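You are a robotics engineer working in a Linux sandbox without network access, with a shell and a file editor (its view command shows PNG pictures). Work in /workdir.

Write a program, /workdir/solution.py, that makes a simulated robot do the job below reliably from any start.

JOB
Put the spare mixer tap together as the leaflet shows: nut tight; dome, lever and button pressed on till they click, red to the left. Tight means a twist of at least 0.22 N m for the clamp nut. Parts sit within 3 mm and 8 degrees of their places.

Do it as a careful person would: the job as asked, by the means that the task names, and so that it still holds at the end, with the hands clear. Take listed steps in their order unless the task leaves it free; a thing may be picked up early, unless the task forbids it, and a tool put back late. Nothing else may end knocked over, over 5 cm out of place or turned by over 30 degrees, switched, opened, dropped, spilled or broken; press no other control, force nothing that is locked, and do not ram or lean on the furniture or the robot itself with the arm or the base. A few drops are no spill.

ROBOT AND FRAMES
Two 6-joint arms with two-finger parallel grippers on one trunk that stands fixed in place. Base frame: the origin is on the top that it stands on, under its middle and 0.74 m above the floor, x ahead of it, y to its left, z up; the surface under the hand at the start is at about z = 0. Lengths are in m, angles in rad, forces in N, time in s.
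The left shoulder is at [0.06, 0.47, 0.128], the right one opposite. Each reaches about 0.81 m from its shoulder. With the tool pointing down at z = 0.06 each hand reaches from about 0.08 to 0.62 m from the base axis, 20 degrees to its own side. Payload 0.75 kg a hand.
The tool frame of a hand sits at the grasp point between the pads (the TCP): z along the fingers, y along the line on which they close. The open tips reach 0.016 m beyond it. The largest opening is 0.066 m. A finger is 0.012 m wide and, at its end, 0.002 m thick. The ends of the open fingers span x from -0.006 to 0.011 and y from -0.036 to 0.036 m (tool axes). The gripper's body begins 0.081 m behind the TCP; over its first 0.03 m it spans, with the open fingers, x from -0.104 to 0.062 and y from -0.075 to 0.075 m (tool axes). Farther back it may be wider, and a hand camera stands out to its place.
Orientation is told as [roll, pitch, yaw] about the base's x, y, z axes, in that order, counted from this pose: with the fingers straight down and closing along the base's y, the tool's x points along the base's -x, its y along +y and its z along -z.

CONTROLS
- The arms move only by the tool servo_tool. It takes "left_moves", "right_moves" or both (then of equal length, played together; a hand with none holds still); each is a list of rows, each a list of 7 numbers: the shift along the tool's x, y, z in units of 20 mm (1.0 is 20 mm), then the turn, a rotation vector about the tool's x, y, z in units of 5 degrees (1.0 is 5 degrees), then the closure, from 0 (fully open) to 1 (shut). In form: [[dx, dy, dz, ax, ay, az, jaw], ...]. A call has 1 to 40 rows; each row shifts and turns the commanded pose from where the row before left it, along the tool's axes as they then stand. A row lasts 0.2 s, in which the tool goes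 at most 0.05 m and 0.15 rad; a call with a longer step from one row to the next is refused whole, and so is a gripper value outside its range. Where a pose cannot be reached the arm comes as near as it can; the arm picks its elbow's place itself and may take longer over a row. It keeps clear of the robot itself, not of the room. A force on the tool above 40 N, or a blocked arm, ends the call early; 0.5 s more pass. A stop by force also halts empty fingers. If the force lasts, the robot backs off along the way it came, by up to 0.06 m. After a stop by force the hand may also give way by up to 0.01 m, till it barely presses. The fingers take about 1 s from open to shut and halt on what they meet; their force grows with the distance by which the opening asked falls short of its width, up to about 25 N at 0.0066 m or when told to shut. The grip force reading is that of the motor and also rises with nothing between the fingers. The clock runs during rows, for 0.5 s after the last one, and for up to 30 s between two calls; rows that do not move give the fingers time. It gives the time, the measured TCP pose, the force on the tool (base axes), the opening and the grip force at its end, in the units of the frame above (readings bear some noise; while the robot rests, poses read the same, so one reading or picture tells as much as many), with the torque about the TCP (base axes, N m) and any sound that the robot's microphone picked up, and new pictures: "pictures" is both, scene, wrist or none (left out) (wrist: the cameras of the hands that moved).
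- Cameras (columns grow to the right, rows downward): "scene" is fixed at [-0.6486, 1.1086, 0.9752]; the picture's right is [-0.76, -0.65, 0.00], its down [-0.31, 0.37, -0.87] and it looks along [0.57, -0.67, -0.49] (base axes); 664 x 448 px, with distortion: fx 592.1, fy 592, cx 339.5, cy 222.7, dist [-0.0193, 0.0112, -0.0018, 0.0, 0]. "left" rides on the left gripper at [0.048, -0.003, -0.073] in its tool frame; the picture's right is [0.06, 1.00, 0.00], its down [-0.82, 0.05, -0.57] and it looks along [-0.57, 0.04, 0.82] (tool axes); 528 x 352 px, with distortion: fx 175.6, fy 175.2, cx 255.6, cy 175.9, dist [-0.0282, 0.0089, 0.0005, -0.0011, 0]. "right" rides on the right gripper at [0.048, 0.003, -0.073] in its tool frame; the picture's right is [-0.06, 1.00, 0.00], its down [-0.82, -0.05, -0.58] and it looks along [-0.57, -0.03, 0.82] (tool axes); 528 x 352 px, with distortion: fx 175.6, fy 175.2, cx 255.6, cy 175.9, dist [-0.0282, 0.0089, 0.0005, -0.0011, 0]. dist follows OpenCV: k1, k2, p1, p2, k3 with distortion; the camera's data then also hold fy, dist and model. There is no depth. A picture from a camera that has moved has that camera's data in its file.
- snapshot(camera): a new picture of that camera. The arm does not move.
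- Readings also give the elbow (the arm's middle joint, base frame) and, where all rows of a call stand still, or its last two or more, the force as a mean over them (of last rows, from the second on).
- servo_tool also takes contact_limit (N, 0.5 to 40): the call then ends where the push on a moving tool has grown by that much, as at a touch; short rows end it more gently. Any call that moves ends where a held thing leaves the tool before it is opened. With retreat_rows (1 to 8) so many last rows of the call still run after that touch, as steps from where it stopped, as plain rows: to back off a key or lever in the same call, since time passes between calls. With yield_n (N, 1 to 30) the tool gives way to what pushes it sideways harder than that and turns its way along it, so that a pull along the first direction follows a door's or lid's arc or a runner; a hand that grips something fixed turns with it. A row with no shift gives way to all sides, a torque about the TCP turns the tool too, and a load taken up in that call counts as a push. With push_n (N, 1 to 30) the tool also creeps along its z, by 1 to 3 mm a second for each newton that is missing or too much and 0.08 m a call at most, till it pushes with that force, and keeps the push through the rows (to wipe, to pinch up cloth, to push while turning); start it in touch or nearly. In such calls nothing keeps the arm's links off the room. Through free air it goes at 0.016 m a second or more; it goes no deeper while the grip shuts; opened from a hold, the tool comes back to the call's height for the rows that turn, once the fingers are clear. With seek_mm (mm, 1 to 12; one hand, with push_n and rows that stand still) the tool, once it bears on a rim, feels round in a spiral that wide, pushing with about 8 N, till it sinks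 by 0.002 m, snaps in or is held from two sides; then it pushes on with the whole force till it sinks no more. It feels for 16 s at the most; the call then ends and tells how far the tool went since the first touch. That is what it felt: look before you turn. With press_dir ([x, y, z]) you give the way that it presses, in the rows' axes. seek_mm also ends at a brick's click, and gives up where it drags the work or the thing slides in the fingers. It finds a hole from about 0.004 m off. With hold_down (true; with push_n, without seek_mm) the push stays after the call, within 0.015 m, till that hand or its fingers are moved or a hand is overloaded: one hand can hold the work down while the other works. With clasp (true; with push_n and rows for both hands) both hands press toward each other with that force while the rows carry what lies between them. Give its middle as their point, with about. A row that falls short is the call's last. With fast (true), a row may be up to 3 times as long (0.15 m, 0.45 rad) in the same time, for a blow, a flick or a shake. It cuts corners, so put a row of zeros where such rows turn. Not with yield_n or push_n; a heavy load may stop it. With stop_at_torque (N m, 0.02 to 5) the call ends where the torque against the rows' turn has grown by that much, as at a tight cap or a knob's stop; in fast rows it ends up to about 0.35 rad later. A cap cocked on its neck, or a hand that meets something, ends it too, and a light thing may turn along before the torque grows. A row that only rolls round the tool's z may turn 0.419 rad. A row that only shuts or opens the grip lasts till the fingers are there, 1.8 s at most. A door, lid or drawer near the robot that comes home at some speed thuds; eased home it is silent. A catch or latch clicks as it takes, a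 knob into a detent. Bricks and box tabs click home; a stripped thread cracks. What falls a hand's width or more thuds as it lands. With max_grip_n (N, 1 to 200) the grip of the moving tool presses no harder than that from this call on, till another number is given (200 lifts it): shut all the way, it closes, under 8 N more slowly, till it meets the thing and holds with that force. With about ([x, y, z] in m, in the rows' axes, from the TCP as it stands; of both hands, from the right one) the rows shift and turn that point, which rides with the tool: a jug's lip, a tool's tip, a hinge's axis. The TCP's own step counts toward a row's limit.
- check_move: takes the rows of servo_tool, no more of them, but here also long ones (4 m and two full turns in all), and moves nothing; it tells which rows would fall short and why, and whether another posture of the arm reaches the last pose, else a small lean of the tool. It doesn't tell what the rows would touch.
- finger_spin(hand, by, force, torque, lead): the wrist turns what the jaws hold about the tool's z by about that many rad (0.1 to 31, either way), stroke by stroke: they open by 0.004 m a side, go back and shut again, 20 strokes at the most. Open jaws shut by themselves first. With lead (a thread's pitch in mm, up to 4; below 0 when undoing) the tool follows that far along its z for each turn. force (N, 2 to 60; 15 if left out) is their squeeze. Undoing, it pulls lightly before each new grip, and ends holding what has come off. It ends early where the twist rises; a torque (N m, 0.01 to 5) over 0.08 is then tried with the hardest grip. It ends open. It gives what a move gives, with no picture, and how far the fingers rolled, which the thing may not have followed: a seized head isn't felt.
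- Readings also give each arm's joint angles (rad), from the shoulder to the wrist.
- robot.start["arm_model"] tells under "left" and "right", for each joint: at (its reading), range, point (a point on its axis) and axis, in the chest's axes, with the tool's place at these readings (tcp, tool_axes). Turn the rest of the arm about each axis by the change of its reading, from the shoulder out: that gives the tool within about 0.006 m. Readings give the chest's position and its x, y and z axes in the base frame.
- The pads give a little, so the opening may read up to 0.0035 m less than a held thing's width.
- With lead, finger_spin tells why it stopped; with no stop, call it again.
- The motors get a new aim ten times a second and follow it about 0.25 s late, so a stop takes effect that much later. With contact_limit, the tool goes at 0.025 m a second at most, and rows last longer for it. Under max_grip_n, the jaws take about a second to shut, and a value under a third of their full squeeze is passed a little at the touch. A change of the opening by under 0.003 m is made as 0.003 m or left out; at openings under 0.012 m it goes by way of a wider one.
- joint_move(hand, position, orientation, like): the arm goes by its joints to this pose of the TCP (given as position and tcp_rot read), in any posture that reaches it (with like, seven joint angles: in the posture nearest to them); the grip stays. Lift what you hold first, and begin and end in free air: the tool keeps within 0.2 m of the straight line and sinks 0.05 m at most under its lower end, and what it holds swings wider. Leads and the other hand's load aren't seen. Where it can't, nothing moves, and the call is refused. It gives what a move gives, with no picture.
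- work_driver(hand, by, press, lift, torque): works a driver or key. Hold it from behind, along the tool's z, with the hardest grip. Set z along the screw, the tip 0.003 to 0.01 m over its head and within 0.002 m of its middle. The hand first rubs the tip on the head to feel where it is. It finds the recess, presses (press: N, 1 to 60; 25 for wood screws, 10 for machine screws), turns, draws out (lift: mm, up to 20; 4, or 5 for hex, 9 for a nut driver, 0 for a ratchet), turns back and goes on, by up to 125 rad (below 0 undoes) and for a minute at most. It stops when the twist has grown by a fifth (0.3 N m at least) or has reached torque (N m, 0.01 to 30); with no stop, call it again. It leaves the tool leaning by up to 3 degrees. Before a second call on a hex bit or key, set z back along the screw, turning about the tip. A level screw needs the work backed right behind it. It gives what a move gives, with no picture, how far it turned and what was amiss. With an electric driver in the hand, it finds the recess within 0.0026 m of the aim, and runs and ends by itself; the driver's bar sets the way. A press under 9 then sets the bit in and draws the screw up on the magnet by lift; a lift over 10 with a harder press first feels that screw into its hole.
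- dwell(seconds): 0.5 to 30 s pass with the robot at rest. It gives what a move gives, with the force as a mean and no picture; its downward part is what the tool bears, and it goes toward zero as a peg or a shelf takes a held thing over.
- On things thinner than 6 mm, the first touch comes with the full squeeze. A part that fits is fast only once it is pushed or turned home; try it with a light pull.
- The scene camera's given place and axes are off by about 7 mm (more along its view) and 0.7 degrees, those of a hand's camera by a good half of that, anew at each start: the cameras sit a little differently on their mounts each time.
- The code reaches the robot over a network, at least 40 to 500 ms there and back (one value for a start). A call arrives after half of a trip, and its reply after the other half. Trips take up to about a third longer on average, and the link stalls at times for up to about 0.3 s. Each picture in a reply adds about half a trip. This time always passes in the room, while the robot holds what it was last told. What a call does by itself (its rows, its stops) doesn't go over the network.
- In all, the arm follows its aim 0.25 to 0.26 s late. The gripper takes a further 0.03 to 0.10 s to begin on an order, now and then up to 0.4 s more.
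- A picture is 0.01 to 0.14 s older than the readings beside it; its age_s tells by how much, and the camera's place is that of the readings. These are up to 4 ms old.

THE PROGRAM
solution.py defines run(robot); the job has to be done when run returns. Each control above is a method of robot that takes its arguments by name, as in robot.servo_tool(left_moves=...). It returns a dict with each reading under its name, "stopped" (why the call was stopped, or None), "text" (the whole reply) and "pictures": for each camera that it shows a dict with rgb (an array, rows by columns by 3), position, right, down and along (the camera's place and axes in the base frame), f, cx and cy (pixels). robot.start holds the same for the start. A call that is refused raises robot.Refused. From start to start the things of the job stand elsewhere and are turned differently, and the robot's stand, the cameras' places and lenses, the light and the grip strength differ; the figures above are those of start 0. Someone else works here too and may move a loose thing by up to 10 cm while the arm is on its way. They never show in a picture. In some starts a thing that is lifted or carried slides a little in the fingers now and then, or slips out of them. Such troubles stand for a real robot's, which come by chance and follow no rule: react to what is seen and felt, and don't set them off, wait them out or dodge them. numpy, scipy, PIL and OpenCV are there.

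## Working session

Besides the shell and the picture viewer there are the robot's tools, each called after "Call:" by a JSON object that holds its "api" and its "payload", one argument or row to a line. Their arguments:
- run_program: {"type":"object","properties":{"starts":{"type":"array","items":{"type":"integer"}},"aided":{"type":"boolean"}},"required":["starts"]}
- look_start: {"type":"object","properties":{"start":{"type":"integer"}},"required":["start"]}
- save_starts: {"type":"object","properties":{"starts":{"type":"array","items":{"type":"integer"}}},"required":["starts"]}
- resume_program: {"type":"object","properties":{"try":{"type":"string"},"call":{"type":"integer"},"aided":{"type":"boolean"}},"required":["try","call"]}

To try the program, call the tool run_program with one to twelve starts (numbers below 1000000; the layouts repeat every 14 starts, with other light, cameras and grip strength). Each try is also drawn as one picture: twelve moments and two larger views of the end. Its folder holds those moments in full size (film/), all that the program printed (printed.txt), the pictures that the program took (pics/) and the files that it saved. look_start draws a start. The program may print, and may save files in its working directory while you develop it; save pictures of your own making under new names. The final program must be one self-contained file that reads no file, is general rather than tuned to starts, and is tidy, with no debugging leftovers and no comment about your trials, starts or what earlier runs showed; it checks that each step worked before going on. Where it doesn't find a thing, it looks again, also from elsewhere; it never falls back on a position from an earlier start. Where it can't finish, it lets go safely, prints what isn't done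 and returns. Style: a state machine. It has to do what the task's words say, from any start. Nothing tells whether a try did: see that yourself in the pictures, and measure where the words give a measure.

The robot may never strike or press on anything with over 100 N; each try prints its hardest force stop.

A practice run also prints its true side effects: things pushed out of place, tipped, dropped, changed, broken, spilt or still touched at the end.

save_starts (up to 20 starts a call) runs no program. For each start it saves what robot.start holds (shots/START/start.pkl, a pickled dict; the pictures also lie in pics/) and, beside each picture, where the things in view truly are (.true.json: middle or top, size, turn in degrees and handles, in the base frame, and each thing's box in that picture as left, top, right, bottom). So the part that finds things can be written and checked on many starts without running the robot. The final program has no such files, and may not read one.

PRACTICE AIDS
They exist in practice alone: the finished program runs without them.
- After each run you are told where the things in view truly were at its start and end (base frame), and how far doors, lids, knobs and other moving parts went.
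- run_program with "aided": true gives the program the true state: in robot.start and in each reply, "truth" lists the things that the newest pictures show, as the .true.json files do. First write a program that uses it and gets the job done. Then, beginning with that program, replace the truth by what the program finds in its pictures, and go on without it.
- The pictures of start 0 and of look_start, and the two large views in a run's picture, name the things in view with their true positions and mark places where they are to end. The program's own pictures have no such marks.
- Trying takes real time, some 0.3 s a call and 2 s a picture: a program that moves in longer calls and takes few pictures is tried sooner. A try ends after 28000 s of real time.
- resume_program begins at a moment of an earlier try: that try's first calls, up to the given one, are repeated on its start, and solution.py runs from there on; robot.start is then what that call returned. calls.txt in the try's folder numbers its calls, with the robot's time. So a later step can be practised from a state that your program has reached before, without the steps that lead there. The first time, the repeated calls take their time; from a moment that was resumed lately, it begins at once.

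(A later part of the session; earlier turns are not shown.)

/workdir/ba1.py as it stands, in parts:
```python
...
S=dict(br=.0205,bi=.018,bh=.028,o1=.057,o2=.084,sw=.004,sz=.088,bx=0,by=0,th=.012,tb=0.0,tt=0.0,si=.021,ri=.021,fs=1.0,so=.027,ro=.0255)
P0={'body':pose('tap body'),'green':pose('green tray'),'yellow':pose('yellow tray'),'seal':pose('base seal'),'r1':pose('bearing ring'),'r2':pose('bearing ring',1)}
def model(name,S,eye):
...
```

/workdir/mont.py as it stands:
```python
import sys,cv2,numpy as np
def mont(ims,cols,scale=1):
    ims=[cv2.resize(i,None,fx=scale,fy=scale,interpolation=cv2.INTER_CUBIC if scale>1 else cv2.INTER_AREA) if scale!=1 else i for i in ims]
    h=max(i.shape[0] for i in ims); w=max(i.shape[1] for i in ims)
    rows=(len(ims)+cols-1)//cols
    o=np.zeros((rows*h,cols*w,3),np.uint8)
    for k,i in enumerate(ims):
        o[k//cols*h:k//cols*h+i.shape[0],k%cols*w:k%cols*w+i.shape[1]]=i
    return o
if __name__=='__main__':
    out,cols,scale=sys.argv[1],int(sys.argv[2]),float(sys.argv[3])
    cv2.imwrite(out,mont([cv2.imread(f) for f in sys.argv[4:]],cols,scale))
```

View /workdir/v/a.png

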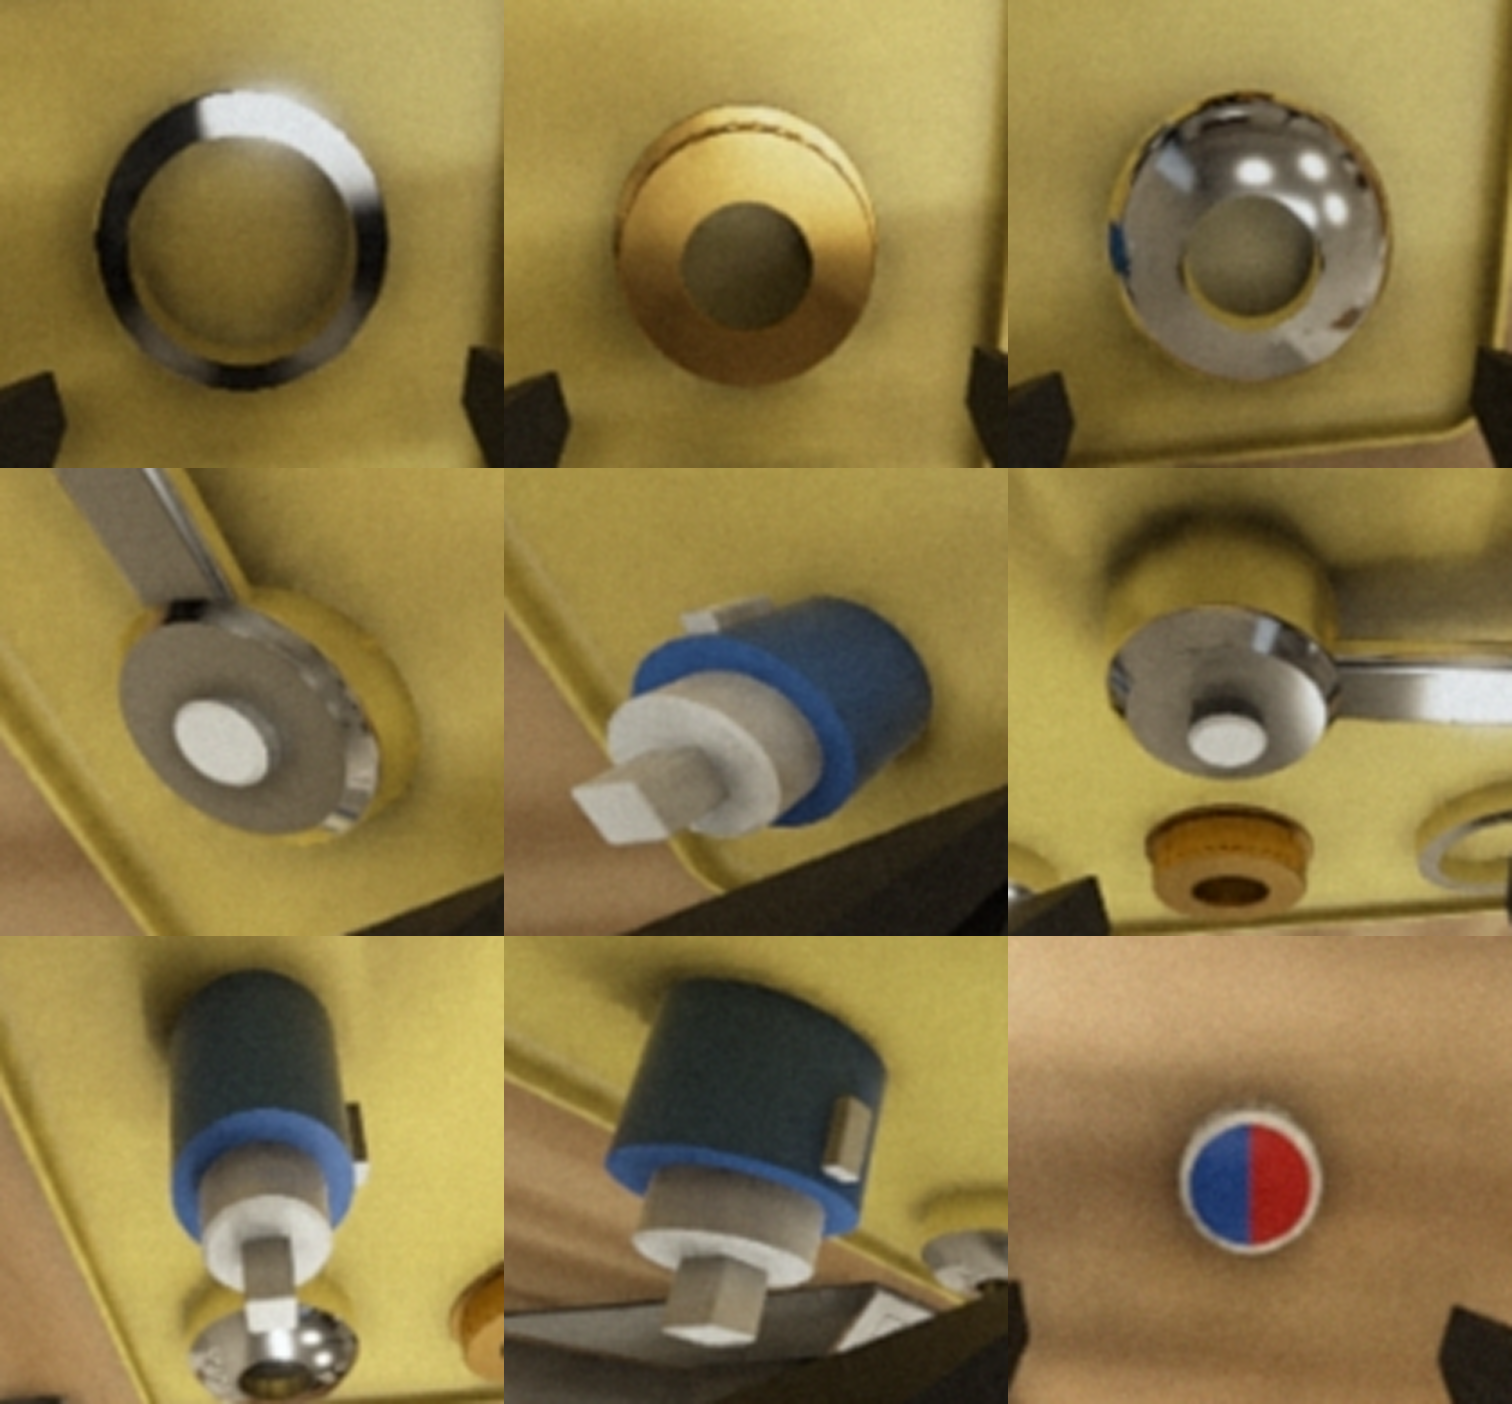

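View /workdir/v/b.png

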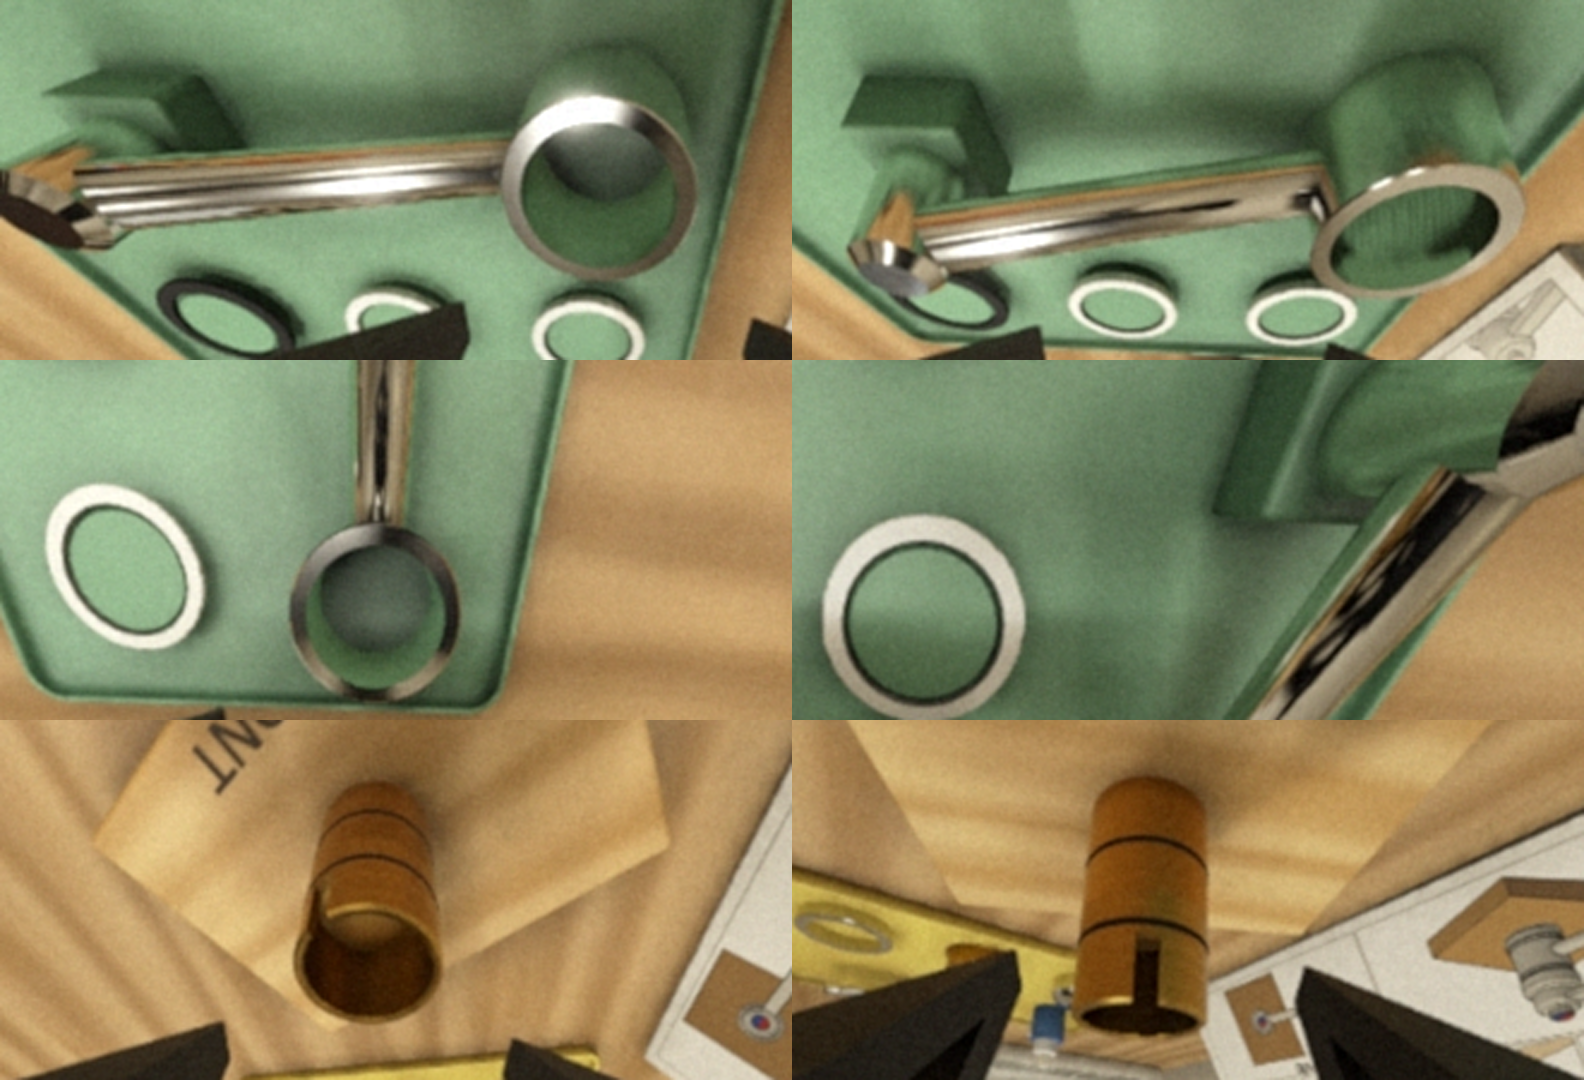

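```bash
cd /workdir; python3 -c "
import pickle,numpy as np
r=pickle.load(open('shots/0/start.pkl','rb'))
for s in ('left','right'):
    m=r['arm_model'][s]
    for k in m: print(k,np.round(m[k],3).tolist())
print({k:v for k,v in r['pictures']['left'].items() if k!='rgb'})
L=pickle.load(open('runs/004_start0/log.pkl','rb'))
for i in (3,4): print(L[i][0],L[i][2].keys()); print(L[i][2]['text'])
"; cat runs/004_start0/calls.txt | head -5; ls runs/004_start0/film | head -30
```

```text
at [0.911, 0.321, 0.0, 1.14, -0.002, 1.691, 0.91]
range [[-3.054, 3.054], [-1.815, 1.222], [0.0, 0.0], [0.035, 3.107], [-3.054, 3.054], [-1.833, 2.199], [-3.054, 3.054]]
point [[0.06, 0.47, -0.048], [0.06, 0.47, 0.0], [0.06, 0.47, 0.0], [0.153, 0.35, 0.266], [0.275, 0.193, 0.288], [0.336, 0.115, 0.299], [0.335, 0.116, 0.194]]
axis [[0.0, 0.0, -1.0], [0.79, 0.613, 0.0], [0.0, 0.0, 0.0], [0.79, 0.613, 0.0], [-0.609, 0.785, -0.11], [0.79, 0.613, 0.002], [0.005, -0.009, 1.0]]
1 1.8 s servo_tool
2 4.2 s servo_tool
3 5.0 s servo_tool
4 6.3 s servo_tool
5 7.5 s servo_tool
00_0s.png
01_16s.png
02_32s.png
03_55s.png
04_73s.png
05_90s.png
06_112s.png
07_133s.png
08_156s.png
09_193s.png
10_228s.png
11_259s.pngTraceback (most recent call last):
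  File "<string>", line 6, in <module>
    for k in m: print(k,np.round(m[k],3).tolist())
                        ~~~~~~~~^^^^^^^^
    return _wrapfunc(a, 'round', decimals=decimals, out=out)
    return _wrapit(obj, method, *args, **kwds)
    result = getattr(arr, method)(*args, **kwds)
numpy._core._exceptions._UFuncOutputCastingError: Cannot cast ufunc 'multiply' output from dtype('float64') to dtype('bool') with casting rule 'same_kind'
```

```bash
cd /workdir; python3 -c "
import pickle,numpy as np
r=pickle.load(open('shots/0/start.pkl','rb'))
for s in ('right',):
    m=r['arm_model'][s]
    for k in m: print(k,m[k])
print({k:v for k,v in r['pictures']['left'].items() if k!='rgb'})
L=pickle.load(open('runs/004_start0/log.pkl','rb'))
for i in (3,4): print(L[i][0],L[i][2].keys()); print(L[i][2]['text'])
"
```

```text
at [0.89884, 0.26407, 0.0, 1.22365, -0.00035, 1.66627, 0.89745]
range [[-3.05433, 3.05433], [-1.81514, 1.22173], [0.0, 0.0], [0.03491, 3.10669], [-3.05433, 3.05433], [-1.8326, 2.19911], [-3.05433, 3.05433]]
point [[0.06, -0.47, -0.048], [0.06, -0.47, 0.0], [0.06, -0.47, 0.0], [0.1445, -0.3637, 0.2741], [0.2686, -0.2077, 0.2907], [0.3307, -0.1297, 0.2989], [0.3299, -0.1308, 0.1942]]
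axis [[0.0, 0.0, 1.0], [-0.7826, 0.6225, 0.0], [0.0, 0.0, 0.0], [-0.7826, 0.6225, 0.0], [0.6204, 0.7799, 0.0829], [-0.7826, 0.6226, -0.0004], [-0.0075, -0.0101, -0.9999]]
slides [False, False, False, False, False, False, False]
tcp [0.3292, -0.1318, 0.0992]
tool_axes [[-1.0, -0.0004, 0.0067], [-0.0005, 0.9999, -0.0101], [-0.0067, -0.0101, -0.9999]]
{'position': array([0.2862, 0.1141, 0.3   ]), 'right': array([-0.0603,  0.9982,  0.0095]), 'down': array([0.8184, 0.044 , 0.5729]), 'along': array([ 0.5715,  0.0423, -0.8195]), 'f': 175.6, 'cx': 255.6, 'cy': 175.9, 'fy': 175.2, 'dist': array([-0.0282,  0.0089,  0.0005, -0.0011,  0.    ]), 'model': 'radial', 'age_s': 0.031}
servo_tool dict_keys(['stopped', 'text', 'time_s', 'left_position', 'left_tcp_rot', 'left_force', 'left_ft_torque', 'left_grip_width', 'left_gripper_force', 'left_joint angles', 'left_elbow', 'right_position', 'right_tcp_rot', 'right_force', 'right_ft_torque', 'right_grip_width', 'right_gripper_force', 'right_joint angles', 'right_elbow', "left joints allow a turn about the tool's z of", 'chest position', 'chest axes', 'truth', 'pictures'])
time_s: 5.0
left_position: [0.3517, 0.0002, 0.1673]
left_tcp_rot: [0.004, -0.374, -1.016]
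left_force: [5.2, -9.5, 5.1]
left_ft_torque: [0.37, 0.1, 0.02]
left_grip_width: 0.0659
left_gripper_force: 0.1
left_joint angles: [1.018, 0.436, 0.0, 1.206, -0.005, 1.126, 0.003]
left_elbow: [0.1548, 0.3159, 0.375]
right_position: [0.2512, -0.3504, 0.218]
right_tcp_rot: [0.007, 0.0, 0.0]
right_force: [6.1, 3.3, 1.0]
right_ft_torque: [0.07, -0.31, 0.01]
right_grip_width: 0.0659
right_gripper_force: 0.1
right_joint angles: [0.553, -0.445, 0.0, 2.037, 0.007, 1.545, 0.552]
right_elbow: [-0.0041, -0.5098, 0.424]
left joints allow a turn about the tool's z of: [2.967, -2.967]
chest position: [-0.0001, -0.0001, 0.1281]
chest axes: [[1.0, 0.0, 0.0], [0.0, 1.0, 0.0], [0.0, 0.0, 1.0]]
servo_tool dict_keys(['stopped', 'text', 'time_s', 'left_position', 'left_tcp_rot', 'left_force', 'left_mean force', 'left_ft_torque', 'left_grip_width', 'left_gripper_force', 'left_joint angles', 'left_elbow', 'right_position', 'right_tcp_rot', 'right_force', 'right_mean force', 'right_ft_torque', 'right_grip_width', 'right_gripper_force', 'right_joint angles', 'right_elbow', "left joints allow a turn about the tool's z of", 'chest position', 'chest axes', 'truth', 'pictures'])
time_s: 6.3
left_position: [0.346, -0.0076, 0.1642]
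left_tcp_rot: [0.002, -0.34, -1.023]
left_force: [-10.1, 18.0, -7.1]
left_mean force: [-9.77, 17.59, -5.89]
left_ft_torque: [-0.36, -0.13, 0.0]
left_grip_width: 0.0659
left_gripper_force: 0.0
left_joint angles: [1.033, 0.475, 0.0, 1.147, -0.005, 1.18, 0.009]
left_elbow: [0.157, 0.307, 0.3681]
right_position: [0.251, -0.3505, 0.218]
right_tcp_rot: [0.007, 0.0, 0.0]
right_force: [6.0, 4.0, 1.2]
right_mean force: [6.19, 3.87, 1.1]
right_ft_torque: [0.07, -0.26, 0.02]
right_grip_width: 0.0659
right_gripper_force: 0.1
right_joint angles: [0.553, -0.445, 0.0, 2.039, 0.007, 1.546, 0.552]
right_elbow: [-0.0041, -0.5098, 0.424]
left joints allow a turn about the tool's z of: [2.967, -2.967]
chest position: [-0.0001, -0.0001, 0.1281]
chest axes: [[1.0, 0.0, 0.0], [0.0, 1.0, 0.0], [0.0, 0.0, 1.0]]
```

```bash
mkdir -p /workdir/src; cd /workdir/src
cat > a_geom.py <<'EOF'
"""Puts the spare mixer tap together.

The hand cameras follow the outlines of the parts.  One Kalman filter holds where the parts are and how far
each arm truly is from its readings, and all moves are planned in these true places.  A state machine takes
part after part through: find, pick, line up, put on, fasten, check.

Lengths are in mm and angles in rad; poses are 4 x 4 matrices.  In a part's own frame z is up, the origin
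is the middle of its foot, and the front of the tap lies toward -y.
"""
from dataclasses import dataclass, field
from enum import Enum, auto
from functools import cached_property

import cv2
import numpy as np
from scipy.spatial.transform import Rotation


# ---------------------------------------------------------------- geometry

UP = np.array([0.0, 0.0, 1.0])
FINGERS_DOWN = np.diag([-1.0, 1.0, -1.0])


def rotation(vector):
    return cv2.Rodrigues(np.array(vector, float))[0]


def rotation_vector(matrix):
    return Rotation.from_matrix(matrix).as_rotvec()


def pose(position=(0, 0, 0), axes=np.eye(3)):
    result = np.eye(4)
    result[:3, :3], result[:3, 3] = axes, position
    return result


def turned(yaw):
    return pose(axes=rotation(UP * yaw))


def raised(frame, height):
    return pose(UP * height) @ frame


def nudge(step):
    """The pose of a small shift and turn, given as six numbers."""
    return pose(step[:3], rotation(step[3:]))


def difference(goal, frame):
    """The shift and turn, in base axes, that lead from a frame to a goal."""
    return np.r_[goal[:3, 3] - frame[:3, 3], rotation_vector(goal[:3, :3] @ frame[:3, :3].T)]


def inverse(frame):
    return pose(-frame[:3, :3].T @ frame[:3, 3], frame[:3, :3].T)


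def placed(frame, points):
    return np.asarray(points, float) @ frame[:3, :3].T + frame[:3, 3]


def twist_map(frame):
    """Maps a nudge of a frame to a twist about the base's origin."""
    result = np.zeros((6, 6))
    result[:3, :3] = result[3:, 3:] = frame[:3, :3]
    result[:3, 3:] = np.cross(frame[:3, 3], frame[:3, :3].T).T
    return result


def yaw_of(frame):
    return np.arctan2(frame[1, 0] - frame[0, 1], frame[0, 0] + frame[1, 1])


def tilt_of(frame):
    return np.arccos(np.clip(frame[2, 2], -1, 1))


def wrap(angle):
    return (angle + np.pi) % (2 * np.pi) - np.pi


def heading(yaw):
    return np.array([np.cos(yaw), np.sin(yaw), 0.0])


def unit(vectors):
    return vectors / (np.linalg.norm(vectors, axis=-1, keepdims=True) + 1e-12)


def tool_axes(yaw, lean):
    """Fingers down, leaning their tips toward the heading yaw and closing across it."""
    return rotation(UP * yaw) @ rotation([0, -lean, 0]) @ FINGERS_DOWN


EOF
cat > b_shapes.py <<'EOF'
# ---------------------------------------------------------------- shapes

@dataclass
class Edge:
    """Points on an edge.  Seen from outside, the material lies to the left of the tangents."""
    points: np.ndarray
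    tangents: np.ndarray
    look: str
    facing: np.ndarray = None       # if given, a point counts only where this vector is toward the eye


@dataclass
class Tube:
    """A solid round its frame's z.  It hides what is behind it; with a look, its flanks are edges."""
    inner: float
    outer: float
    bottom: float
    top: float
    look: str = None
    frame: np.ndarray = field(default_factory=pose)

    def flanks(self, eye):
        eye = placed(inverse(self.frame), eye)
        distance = np.hypot(eye[0], eye[1])
        if self.look is None or distance < self.outer + 2:
            return []
        toward, half = np.arctan2(eye[1], eye[0]), np.arccos(self.outer / distance)
        edges = []
        for side in (-1, 1):
            foot = self.outer * heading(toward + side * half)
            ends = placed(self.frame, [foot + UP * self.bottom, foot + UP * self.top][::side])
            edges.append(line(*ends, self.look))
        return edges

    def hides(self, points, eye, margin):
        back = inverse(self.frame)
        points = placed(back, points)
        rays = placed(back, eye) - points + 1e-9
        a = (self.bottom - margin - points[:, 2]) / rays[:, 2]
        b = (self.top + margin - points[:, 2]) / rays[:, 2]
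        enter, leave = np.maximum(np.minimum(a, b), 0), np.minimum(np.maximum(a, b), 1)
        nearest = np.clip(-(points[:, :2] * rays[:, :2]).sum(1) / (rays[:, :2] ** 2).sum(1), enter, leave)
        radii = [np.linalg.norm(points[:, :2] + t[:, None] * rays[:, :2], axis=1) for t in (nearest, enter, leave)]
        return (leave > enter) & (radii[0] < self.outer + margin) & (np.maximum(*radii[1:]) > self.inner - margin)


@dataclass
class Shape:
    edges: list
    tubes: list = ()

    def outline(self, eye):
        """Points, tangents, looks and edge numbers of what an eye in the shape's frame can see of it."""
        edges = self.edges + [edge for tube in self.tubes for edge in tube.flanks(eye)]
        points = np.vstack([edge.points for edge in edges])
        number = np.repeat(np.arange(len(edges)), [len(edge.points) for edge in edges])
        seen = np.concatenate([np.ones(len(edge.points), bool) if edge.facing is None
                               else (edge.facing * (eye - edge.points)).sum(1) > 0 for edge in edges])
        for tube in self.tubes:
            seen &= ~tube.hides(points, eye, -0.3)
        looks = np.array([edge.look for edge in edges])[number]
        return points[seen], np.vstack([edge.tangents for edge in edges])[seen], looks[seen], number[seen]


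def circle(radius, z, look, side=0, gap=0.0):
    """A negative radius makes a hole's edge.  side 1 keeps the near half and -1 the far half; gap leaves the front out."""
    count = int(np.clip(1.7 * abs(radius), 20, 44))
    angles = (np.arange(count) + 0.5) * 2 * np.pi / count
    angles = angles[np.abs(wrap(angles + np.pi / 2)) > gap]
    outward = np.c_[np.cos(angles), np.sin(angles), 0 * angles]
    return Edge(abs(radius) * outward + UP * z, np.sign(radius) * np.cross(UP, outward), look,
                side * outward if side else None)


def line(start, end, look, facing=None):
    start, end = np.array(start, float), np.array(end, float)
    count = int(np.clip(np.linalg.norm(end - start) / 3, 3, 22))
    share = (np.arange(count)[:, None] + 1) / (count + 1)
    return Edge(start + share * (end - start), np.tile(unit(end - start), (count, 1)), look,
                None if facing is None else np.tile(facing, (count, 1)))


def rectangle(half_x, half_y, z, look, side=0, corner=0.0):
    edges = []
    for quarter in range(4):
        outward, along = heading(quarter * np.pi / 2), heading((quarter + 1) * np.pi / 2)
        out, half = (half_y, half_x - corner) if quarter % 2 else (half_x, half_y - corner)
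        middle = out * outward + UP * z
        edges.append(line(middle - half * along, middle + half * along, look, side * outward if side else None))
    return edges


def bar(radius, start, end, look=None):
    """A round bar that lies in the plane x = 0."""
    along = unit(np.subtract(end, start))
    axes = np.column_stack([[1, 0, 0], np.cross(along, [1, 0, 0]), along])
    return Tube(0, radius, 0, np.linalg.norm(np.subtract(end, start)), look, pose(start, axes))


BOARD_TOP, BODY_TOP = 30.0, 108.0

BODY = Shape([circle(20.5, BODY_TOP, "any", gap=0.25), circle(-18.3, BODY_TOP, "any", gap=0.25),
              circle(20.5, BOARD_TOP, "any"), circle(20.5, 55.4, "line"), circle(20.5, 83.8, "line"),
              line([3.5, -20.2, 88], [3.5, -20.2, BODY_TOP], "any"),
              line([-3.5, -20.2, 88], [-3.5, -20.2, BODY_TOP], "any"),
              *rectangle(90, 70, BOARD_TOP, "any")],
             [Tube(18.3, 20.5, BOARD_TOP, BODY_TOP, "any")])
TRAY = Shape(rectangle(100, 140, 11, "hue", -1, 15) + rectangle(96, 136, 0, "hue", 1, 15))
SEAL = Shape([circle(27, 4, "dark", -1), circle(27, 0, "dark", 1), circle(-21.2, 4, "dark", 1),
              circle(-21.2, 0, "dark", -1)], [Tube(21.2, 27, 0, 4)])
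PLINTH = Shape([circle(27, 10, "any"), circle(-21.3, 10, "any")], [Tube(21.3, 27, 0, 10)])
RING = Shape([circle(25.5, 5, "light"), circle(-21.3, 5, "light")], [Tube(21.3, 25.5, 0, 5)])
SPOUT = Shape([circle(26.5, 42, "any"), circle(-21.3, 42, "any"), circle(26.5, 0, "any", 1)],
              [Tube(21.3, 26.5, 0, 42, "any"), bar(8.5, (0, -28, 28), (0, -128, 44), "any"),
               Tube(0, 11, 22, 56, frame=pose((0, -140, 0)))])
CARTRIDGE = Shape([circle(17.5, 38, "blue"), circle(17.5, 0, "blue", 1), circle(12, 50, "light"),
                   circle(-12, 38, "blue", 1), *rectangle(4.5, 4.5, 64, "light")],
                  [Tube(0, 17.5, 0, 38, "blue"), Tube(0, 12, 38, 50), Tube(0, 4.5, 50, 64)])
NUT = Shape([circle(24, 16, "any", -1), circle(-12.5, 16, "any"), circle(26.5, 0, "any", 1)],
            [Tube(12.5, 24, 0, 16), Tube(12.5, 26.5, 0, 3)])
DOME = Shape([circle(-13, 22, "any"), circle(28, 12, "any")], [Tube(13, 28, 0, 12), Tube(13, 18, 12, 21)])
LEVER = Shape([circle(6.5, 28, "light"), circle(22, 19, "any", gap=0.5),
               line([7, -85, 24], [7, -25, 16], "any"), line([-7, -25, 16], [-7, -85, 24], "any")],
              [Tube(0, 22, 0, 19), Tube(0, 18, 19, 22), Tube(0, 6.5, 22, 28)])
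BUTTON = Shape([circle(10, 11, "dark"), circle(12, 10, "light", -1), line([0, 9, 11], [0, -9, 11], "blue")],
               [Tube(0, 12, 0, 10)])


EOF
cat > c_shot.py <<'EOF'
# ---------------------------------------------------------------- pictures

# The edge of a finger as a hand camera sees it: tool axes, with y counted from the pad's face.
FINGER = np.array([(15.23, 17.79, -20.0), (8.03, 0.42, 17.5), (-1.67, -0.12, 16.07), (-22.8, 5.77, -41.92)])
STEP = 0.5      # pixels between the samples of a profile across an edge


def finger_corners(opening):
    right = FINGER + [0, opening / 2, 0]
    return right, (right * [1, -1, 1])[::-1]


def sample(image, spots):
    spots = spots.astype(np.float32)
    return cv2.remap(image, spots[..., 0], spots[..., 1], cv2.INTER_LINEAR, borderMode=cv2.BORDER_REPLICATE)


class Shot:
    """One picture of a hand camera."""

    def __init__(self, hand, picture):
        self.hand = hand
        self.rgb = picture["rgb"]
        self.focal = np.array([picture["f"], picture["fy"]]) * 0.994
        self.middle = np.array([picture["cx"], picture["cy"]])
        self.distortion = picture["dist"]
        self.image = cv2.GaussianBlur(self.rgb.astype(np.float32), (0, 0), 0.7)
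        logs = np.log(self.image + 12)
        self.hue = 150 * (logs - logs.mean(2, keepdims=True))

    def pixels(self, points):
        """Where points, given in the camera's frame, appear."""
        depth = np.maximum(points[..., 2], 1.0)
        x, y = points[..., 0] / depth, points[..., 1] / depth
        square = np.minimum(x * x + y * y, 6)
        k1, k2, p1, p2, _ = self.distortion
        gain = 1 + k1 * square + k2 * square * square
        bent = np.stack([x * gain + 2 * p1 * x * y + p2 * (square + 2 * x * x),
                         y * gain + 2 * p2 * x * y + p1 * (square + 2 * y * y)], -1)
        return bent * self.focal + self.middle

    @cached_property
    def free(self):
        """Mask of the pixels that show neither the fingers nor the picture's border."""
        mask = np.ones(self.rgb.shape[:2], np.uint8)
        for corners in finger_corners(self.hand.opening):
            a, b, c, d = self.pixels(placed(inverse(self.hand.mount()), corners))
            wedge = [b, c, c + 600 * unit(d - c), b + 600 * unit(a - b)]
            cv2.fillConvexPoly(mask, np.round(wedge).astype(np.int32), 0)
        return cv2.erode(mask, np.ones((7, 7), np.uint8), borderValue=0)

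    def shows(self, spots):
        index = np.clip(np.round(spots), 0, np.array(self.free.shape[::-1]) - 1).astype(int)
        return self.free[index[..., 1], index[..., 0]] > 0

    def profiles(self, spots, inward, looks, reach):
        """How strong an edge of the wanted look is, from -reach to reach pixels across each spot."""
        offsets = np.arange(-reach - 2, reach + 2 + STEP / 2, STEP)
        across = spots[:, None] + offsets[:, None] * inward[:, None]
        along = inward[:, None, ::-1] * [1, -1]
        colour, hue = (sum(sample(image, across + k * along) for k in (-1, 0, 1)) / 3
                       for image in (self.image, self.hue))
        rise, hue_rise = ((values[:, 6:-2] - values[:, 2:-6]) / 2 for values in (colour, hue))
        size, light = np.linalg.norm(rise, axis=2), colour.sum(2) / 1.7
        agrees = {"any": True, "light": rise[..., 1:].sum(2) > 0, "dark": rise.sum(2) < 0,
                  "blue": hue_rise[..., 2] > hue_rise[..., 0]}
        strength = {look: size * sign for look, sign in agrees.items()}
        strength["hue"] = np.linalg.norm(hue_rise, axis=2)
        strength["line"] = np.maximum(np.minimum(light[:, :-8], light[:, 8:]) - light[:, 4:-4], 0)
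        return np.array([strength[look][row] for row, look in enumerate(looks)])


def nearest_peaks(profiles, expected, width):
    """Offset and strength of the edge that each profile has near the expected offset."""
    before, here, after = profiles[:, :-2], profiles[:, 1:-1], profiles[:, 2:]
    offsets = (np.arange(here.shape[1]) - (here.shape[1] - 1) / 2) * STEP
    offsets = offsets + STEP * np.clip(0.5 * (after - before) / (2 * here - before - after + 1e-6), -1, 1)
    here = here * ((here >= before) & (here > after))
    best = (np.sqrt(here) * np.exp(-0.5 * ((offsets - expected[:, None]) / width) ** 2)).argmax(1)
    rows = np.arange(len(profiles))
    return offsets[rows, best], here[rows, best]


def best_guess(profiles, jacobian, covariance):
    """The likely step that brings most points of an outline onto edges, by a random search that narrows."""
    random = np.random.default_rng(0)
    values, vectors = np.linalg.eigh(covariance)
    root = vectors * np.sqrt(np.maximum(values, 0))
    motion = (jacobian @ root / STEP).astype(np.float32)
    crest = profiles / (profiles + 8)
    crest = (crest - cv2.GaussianBlur(crest, (25, 1), 6)).astype(np.float32)
    values, vectors = np.linalg.eigh(motion.T @ motion / len(motion))
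    guesses = 1.3 * random.normal(size=(2400, 6))
    rows = np.arange(len(profiles))
    for blur in (3.0, 2.0, 1.2, 0.8):
        table = cv2.GaussianBlur(crest, (13, 1), blur)
        columns = np.clip(guesses @ motion.T + table.shape[1] / 2, 0, table.shape[1] - 1).astype(int)
        score = table[rows, columns].sum(1) - 0.12 * (guesses ** 2).sum(1)
        best = guesses[np.argsort(-score)[:40]]
        spread = vectors * np.minimum(0.6 * blur / np.sqrt(np.maximum(values, 1e-9)), 0.15 * blur)
        guesses = np.vstack([best, np.repeat(best, 30, 0) + random.normal(size=(1200, 6)) @ spread.T])
    return root @ best[0]


EOF
cat > d_belief.py <<'EOF'
# ---------------------------------------------------------------- what is believed

class Belief:
    """Mean and covariance of all errors: those of the arms and of the things' places."""

    SIZE = 160

    def __init__(self):
        self.mean, self.cov, self.used = np.zeros(self.SIZE), np.zeros((self.SIZE, self.SIZE)), 0

    def add(self, sigmas):
        slot = slice(self.used, self.used + len(sigmas))
        self.used = slot.stop
        self.reset(slot, sigmas)
        return slot

    def reset(self, slot, sigmas):
        self.mean[slot] = self.cov[slot] = self.cov[:, slot] = 0
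        self.loosen(slot, sigmas)

    def loosen(self, slot, sigmas):
        self.cov[slot, slot] += np.diag(np.square(sigmas))

    def fade(self, slot, keep, sigmas):
        self.mean[slot] *= keep
        self.cov[slot] *= keep
        self.cov[:, slot] *= keep
        self.loosen(slot, np.sqrt(1 - keep ** 2) * np.array(sigmas))

    def gain(self, jacobian, information):
        spread = self.cov @ jacobian.T
        return spread @ np.linalg.inv(np.eye(len(jacobian)) + information @ jacobian @ spread)

    def narrow(self, jacobian, information):
        self.cov -= self.gain(jacobian, information) @ information @ jacobian @ self.cov
        self.cov = (self.cov + self.cov.T) / 2

    def measure(self, jacobian, surprise, sigmas):
        information = np.diag(1 / np.square(sigmas))
        self.mean += self.gain(jacobian, information) @ information @ surprise
        self.narrow(jacobian, information)


def doubt(across, height=None, tilt=0.0, yaw=0.0):
    """Standard deviations of a pose."""
    return np.array([across, across, across if height is None else height, tilt, tilt, yaw])


class Thing:
    """Something with a shape that lies on the table, or rides on a hand or on another thing."""

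    def __init__(self, belief, name, shape):
        self.belief, self.name, self.shape = belief, name, shape
        self.slot = belief.add(np.zeros(6))
        self.parent = self.base = None

    @property
    def known(self):
        return self.base is not None

    def put(self, base, sigmas, parent=None):
        self.base, self.parent = base, parent
        self.belief.reset(self.slot, sigmas)

    def loosen(self, sigmas):
        self.belief.loosen(self.slot, sigmas)

    def local(self):
        return self.base @ nudge(self.belief.mean[self.slot])

    def pose(self):
        return self.parent.pose() @ self.local() if self.parent else self.local()

    def jacobian(self):
        result = self.parent.jacobian() if self.parent else np.zeros((6, Belief.SIZE))
        result[:, self.slot] += twist_map(self.pose())
        return result

    def hand_over(self, parent, sigmas):
        """Lets the thing ride on another parent from where it is now."""
        frame, jacobian = self.pose(), self.jacobian()
        if parent:
            jacobian = jacobian - parent.jacobian()
        change = np.eye(Belief.SIZE)
        change[self.slot] = np.linalg.solve(twist_map(frame), jacobian)
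        self.belief.cov = change @ self.belief.cov @ change.T
        self.belief.mean[self.slot] = 0
        self.base, self.parent = inverse(parent.pose()) @ frame if parent else frame, parent
        self.loosen(sigmas)


EOF
cat > e_hand.py <<'EOF'
# ---------------------------------------------------------------- arms

JOINTS = [0, 1, 3, 4, 5, 6]
WIDEST = 66.0


class Chain:
    """An arm as its readings tell it."""

    def __init__(self, start, side):
        model, chest = start["arm_model"][side], np.array(start["chest position"])
        self.rest = np.array(model["at"])[JOINTS]
        self.points = 1000 * (np.array(model["point"])[JOINTS] + chest)
        self.axes = unit(np.array(model["axis"])[JOINTS])
        self.tool = pose(1000 * (model["tcp"] + chest), Rotation.from_matrix(np.transpose(model["tool_axes"])).as_matrix())
        self.limits = np.array(model["range"])[JOINTS] + [0.12, -0.12]
        self.limits[2, 0] = 0.42

    def forward(self, joints):
        """The tool's pose, and a point on each joint's axis with that axis."""
        turn, shift, points, axes = np.eye(3), np.zeros(3), [], []
        for point, axis, angle in zip(self.points, self.axes, joints - self.rest):
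            point, axis = turn @ point + shift, turn @ axis
            step = rotation(axis * angle)
            turn, shift = step @ turn, step @ (shift - point) + point
            points.append(point)
            axes.append(axis)
        return pose(shift, turn) @ self.tool, np.array(points), np.array(axes)

    def solve(self, goal, joints):
        """Joint angles near the given ones that bring the tool to the goal, or None."""
        scale = np.array([1, 1, 1, 300, 300, 300])
        for _ in range(40):
            tool, points, axes = self.forward(joints)
            error = difference(goal, tool) * scale
            if np.abs(error).max() < 1e-3:
                return joints
            jacobian = np.vstack([np.cross(axes, tool[:3, 3] - points).T, 300 * axes.T])
            step = np.linalg.solve(jacobian.T @ jacobian + np.eye(6), jacobian.T @ error)
            joints = joints + step * min(1, 0.4 / np.abs(step).max())
        return None

    def loads(self, joints):
        """A rough measure, in N m, of the arm's weight on each joint."""
        tool, points, axes = self.forward(joints)
        middles = (points[1] + points[2]) / 2, (points[2] + points[4]) / 2, (points[4] + tool[:3, 3]) / 2
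        return sum(0.0085 * (np.cross(UP, middle - points) * axes).sum(1) * (np.arange(6) <= last)
                   for middle, last in zip(middles, (1, 2, 5)))


class Arm:
    """Where a hand and its camera truly are."""

    WANDER = np.array([0.8, 0.8, 0.8, 0.004, 0.004, 0.004])

    def __init__(self, start, side, belief):
        self.side, self.belief = side, belief
        self.sign = 1 if side == "left" else -1
        self.chain = Chain(start, side)
        self.offset, self.sag = belief.add([0.03] * 6), belief.add([0.012] * 6)
        self.stand, self.wander = belief.add(doubt(3, 3, 0.006, 0.006)), belief.add(self.WANDER)
        self.mounting = belief.add([4, 3, 4.5, 0.004, 0.004, 0.004])
        s = self.sign
        axes = np.transpose([(0.0599 * s, 0.9982, 0), (-0.8167, 0.0489 * s, -0.575), (-0.5739, 0.0346 * s, 0.8182)])
        self.drawn_mount = pose((47.6, -2.8 * s, -73.5), Rotation.from_matrix(axes).as_matrix())
        self.joints = self.chain.rest
        self.read(start)

    def read(self, reply):
        axes = Rotation.from_euler("xyz", reply[self.side + "_tcp_rot"]).as_matrix() @ FINGERS_DOWN
        self.reading = pose(1000 * np.array(reply[self.side + "_position"]), axes)
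        self.opening = 1000 * reply[self.side + "_grip_width"]
        coarse = np.array(reply[self.side + "_joint angles"])[JOINTS]
        joints = self.chain.solve(self.reading, coarse)
        joints = coarse if joints is None else joints
        self.belief.fade(self.wander, np.exp(-np.linalg.norm(joints - self.joints) / 1.5 - 0.002), self.WANDER)
        self.joints, self.loads = joints, self.chain.loads(joints)

    def bent(self, joints, loads):
        return joints + self.belief.mean[self.offset] + self.belief.mean[self.sag] * loads

    def footing(self):
        shoulder = pose(self.chain.points[1])
        return shoulder @ nudge(self.belief.mean[self.stand]) @ inverse(shoulder)

    def pose(self):
        tool = self.chain.forward(self.bent(self.joints, self.loads))[0]
        return self.footing() @ tool @ nudge(self.belief.mean[self.wander])

    def jacobian(self):
        _, points, axes = self.chain.forward(self.bent(self.joints, self.loads))
        result = np.zeros((6, Belief.SIZE))
        result[:, self.offset] = np.vstack([np.cross(points, axes).T, axes.T])
        result[:, self.sag] = result[:, self.offset] * self.loads
        result[:, self.stand] = twist_map(pose(self.chain.points[1]))
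        result[:, self.wander] = twist_map(self.pose())
        return result

    def mount(self):
        error = self.belief.mean[self.mounting]
        return pose(self.drawn_mount[:3, 3] + error[:3], rotation(error[3:]) @ self.drawn_mount[:3, :3])

    def camera(self):
        return self.pose() @ self.mount()

    def camera_jacobian(self):
        result = self.jacobian()
        result[:, self.mounting] = twist_map(self.pose() @ pose(self.mount()[:3, 3]))
        return result

    def joints_for(self, goal, joints):
        """The readings, near the given ones, at which the tool is truly at the goal; None if out of reach."""
        wanted = inverse(self.footing()) @ goal @ inverse(nudge(self.belief.mean[self.wander]))
        bent = self.chain.solve(wanted, joints)
        if bent is None:
            return None
        joints = bent
        for _ in range(3):
            joints = joints + bent - self.bent(joints, self.chain.loads(joints))
        inside = (joints > self.chain.limits[:, 0]) & (joints < self.chain.limits[:, 1])
        return joints if inside.all() else None

    def outward(self, point):
        """The heading from the shoulder to a point."""
        return np.arctan2(*(point - self.chain.points[1])[1::-1])

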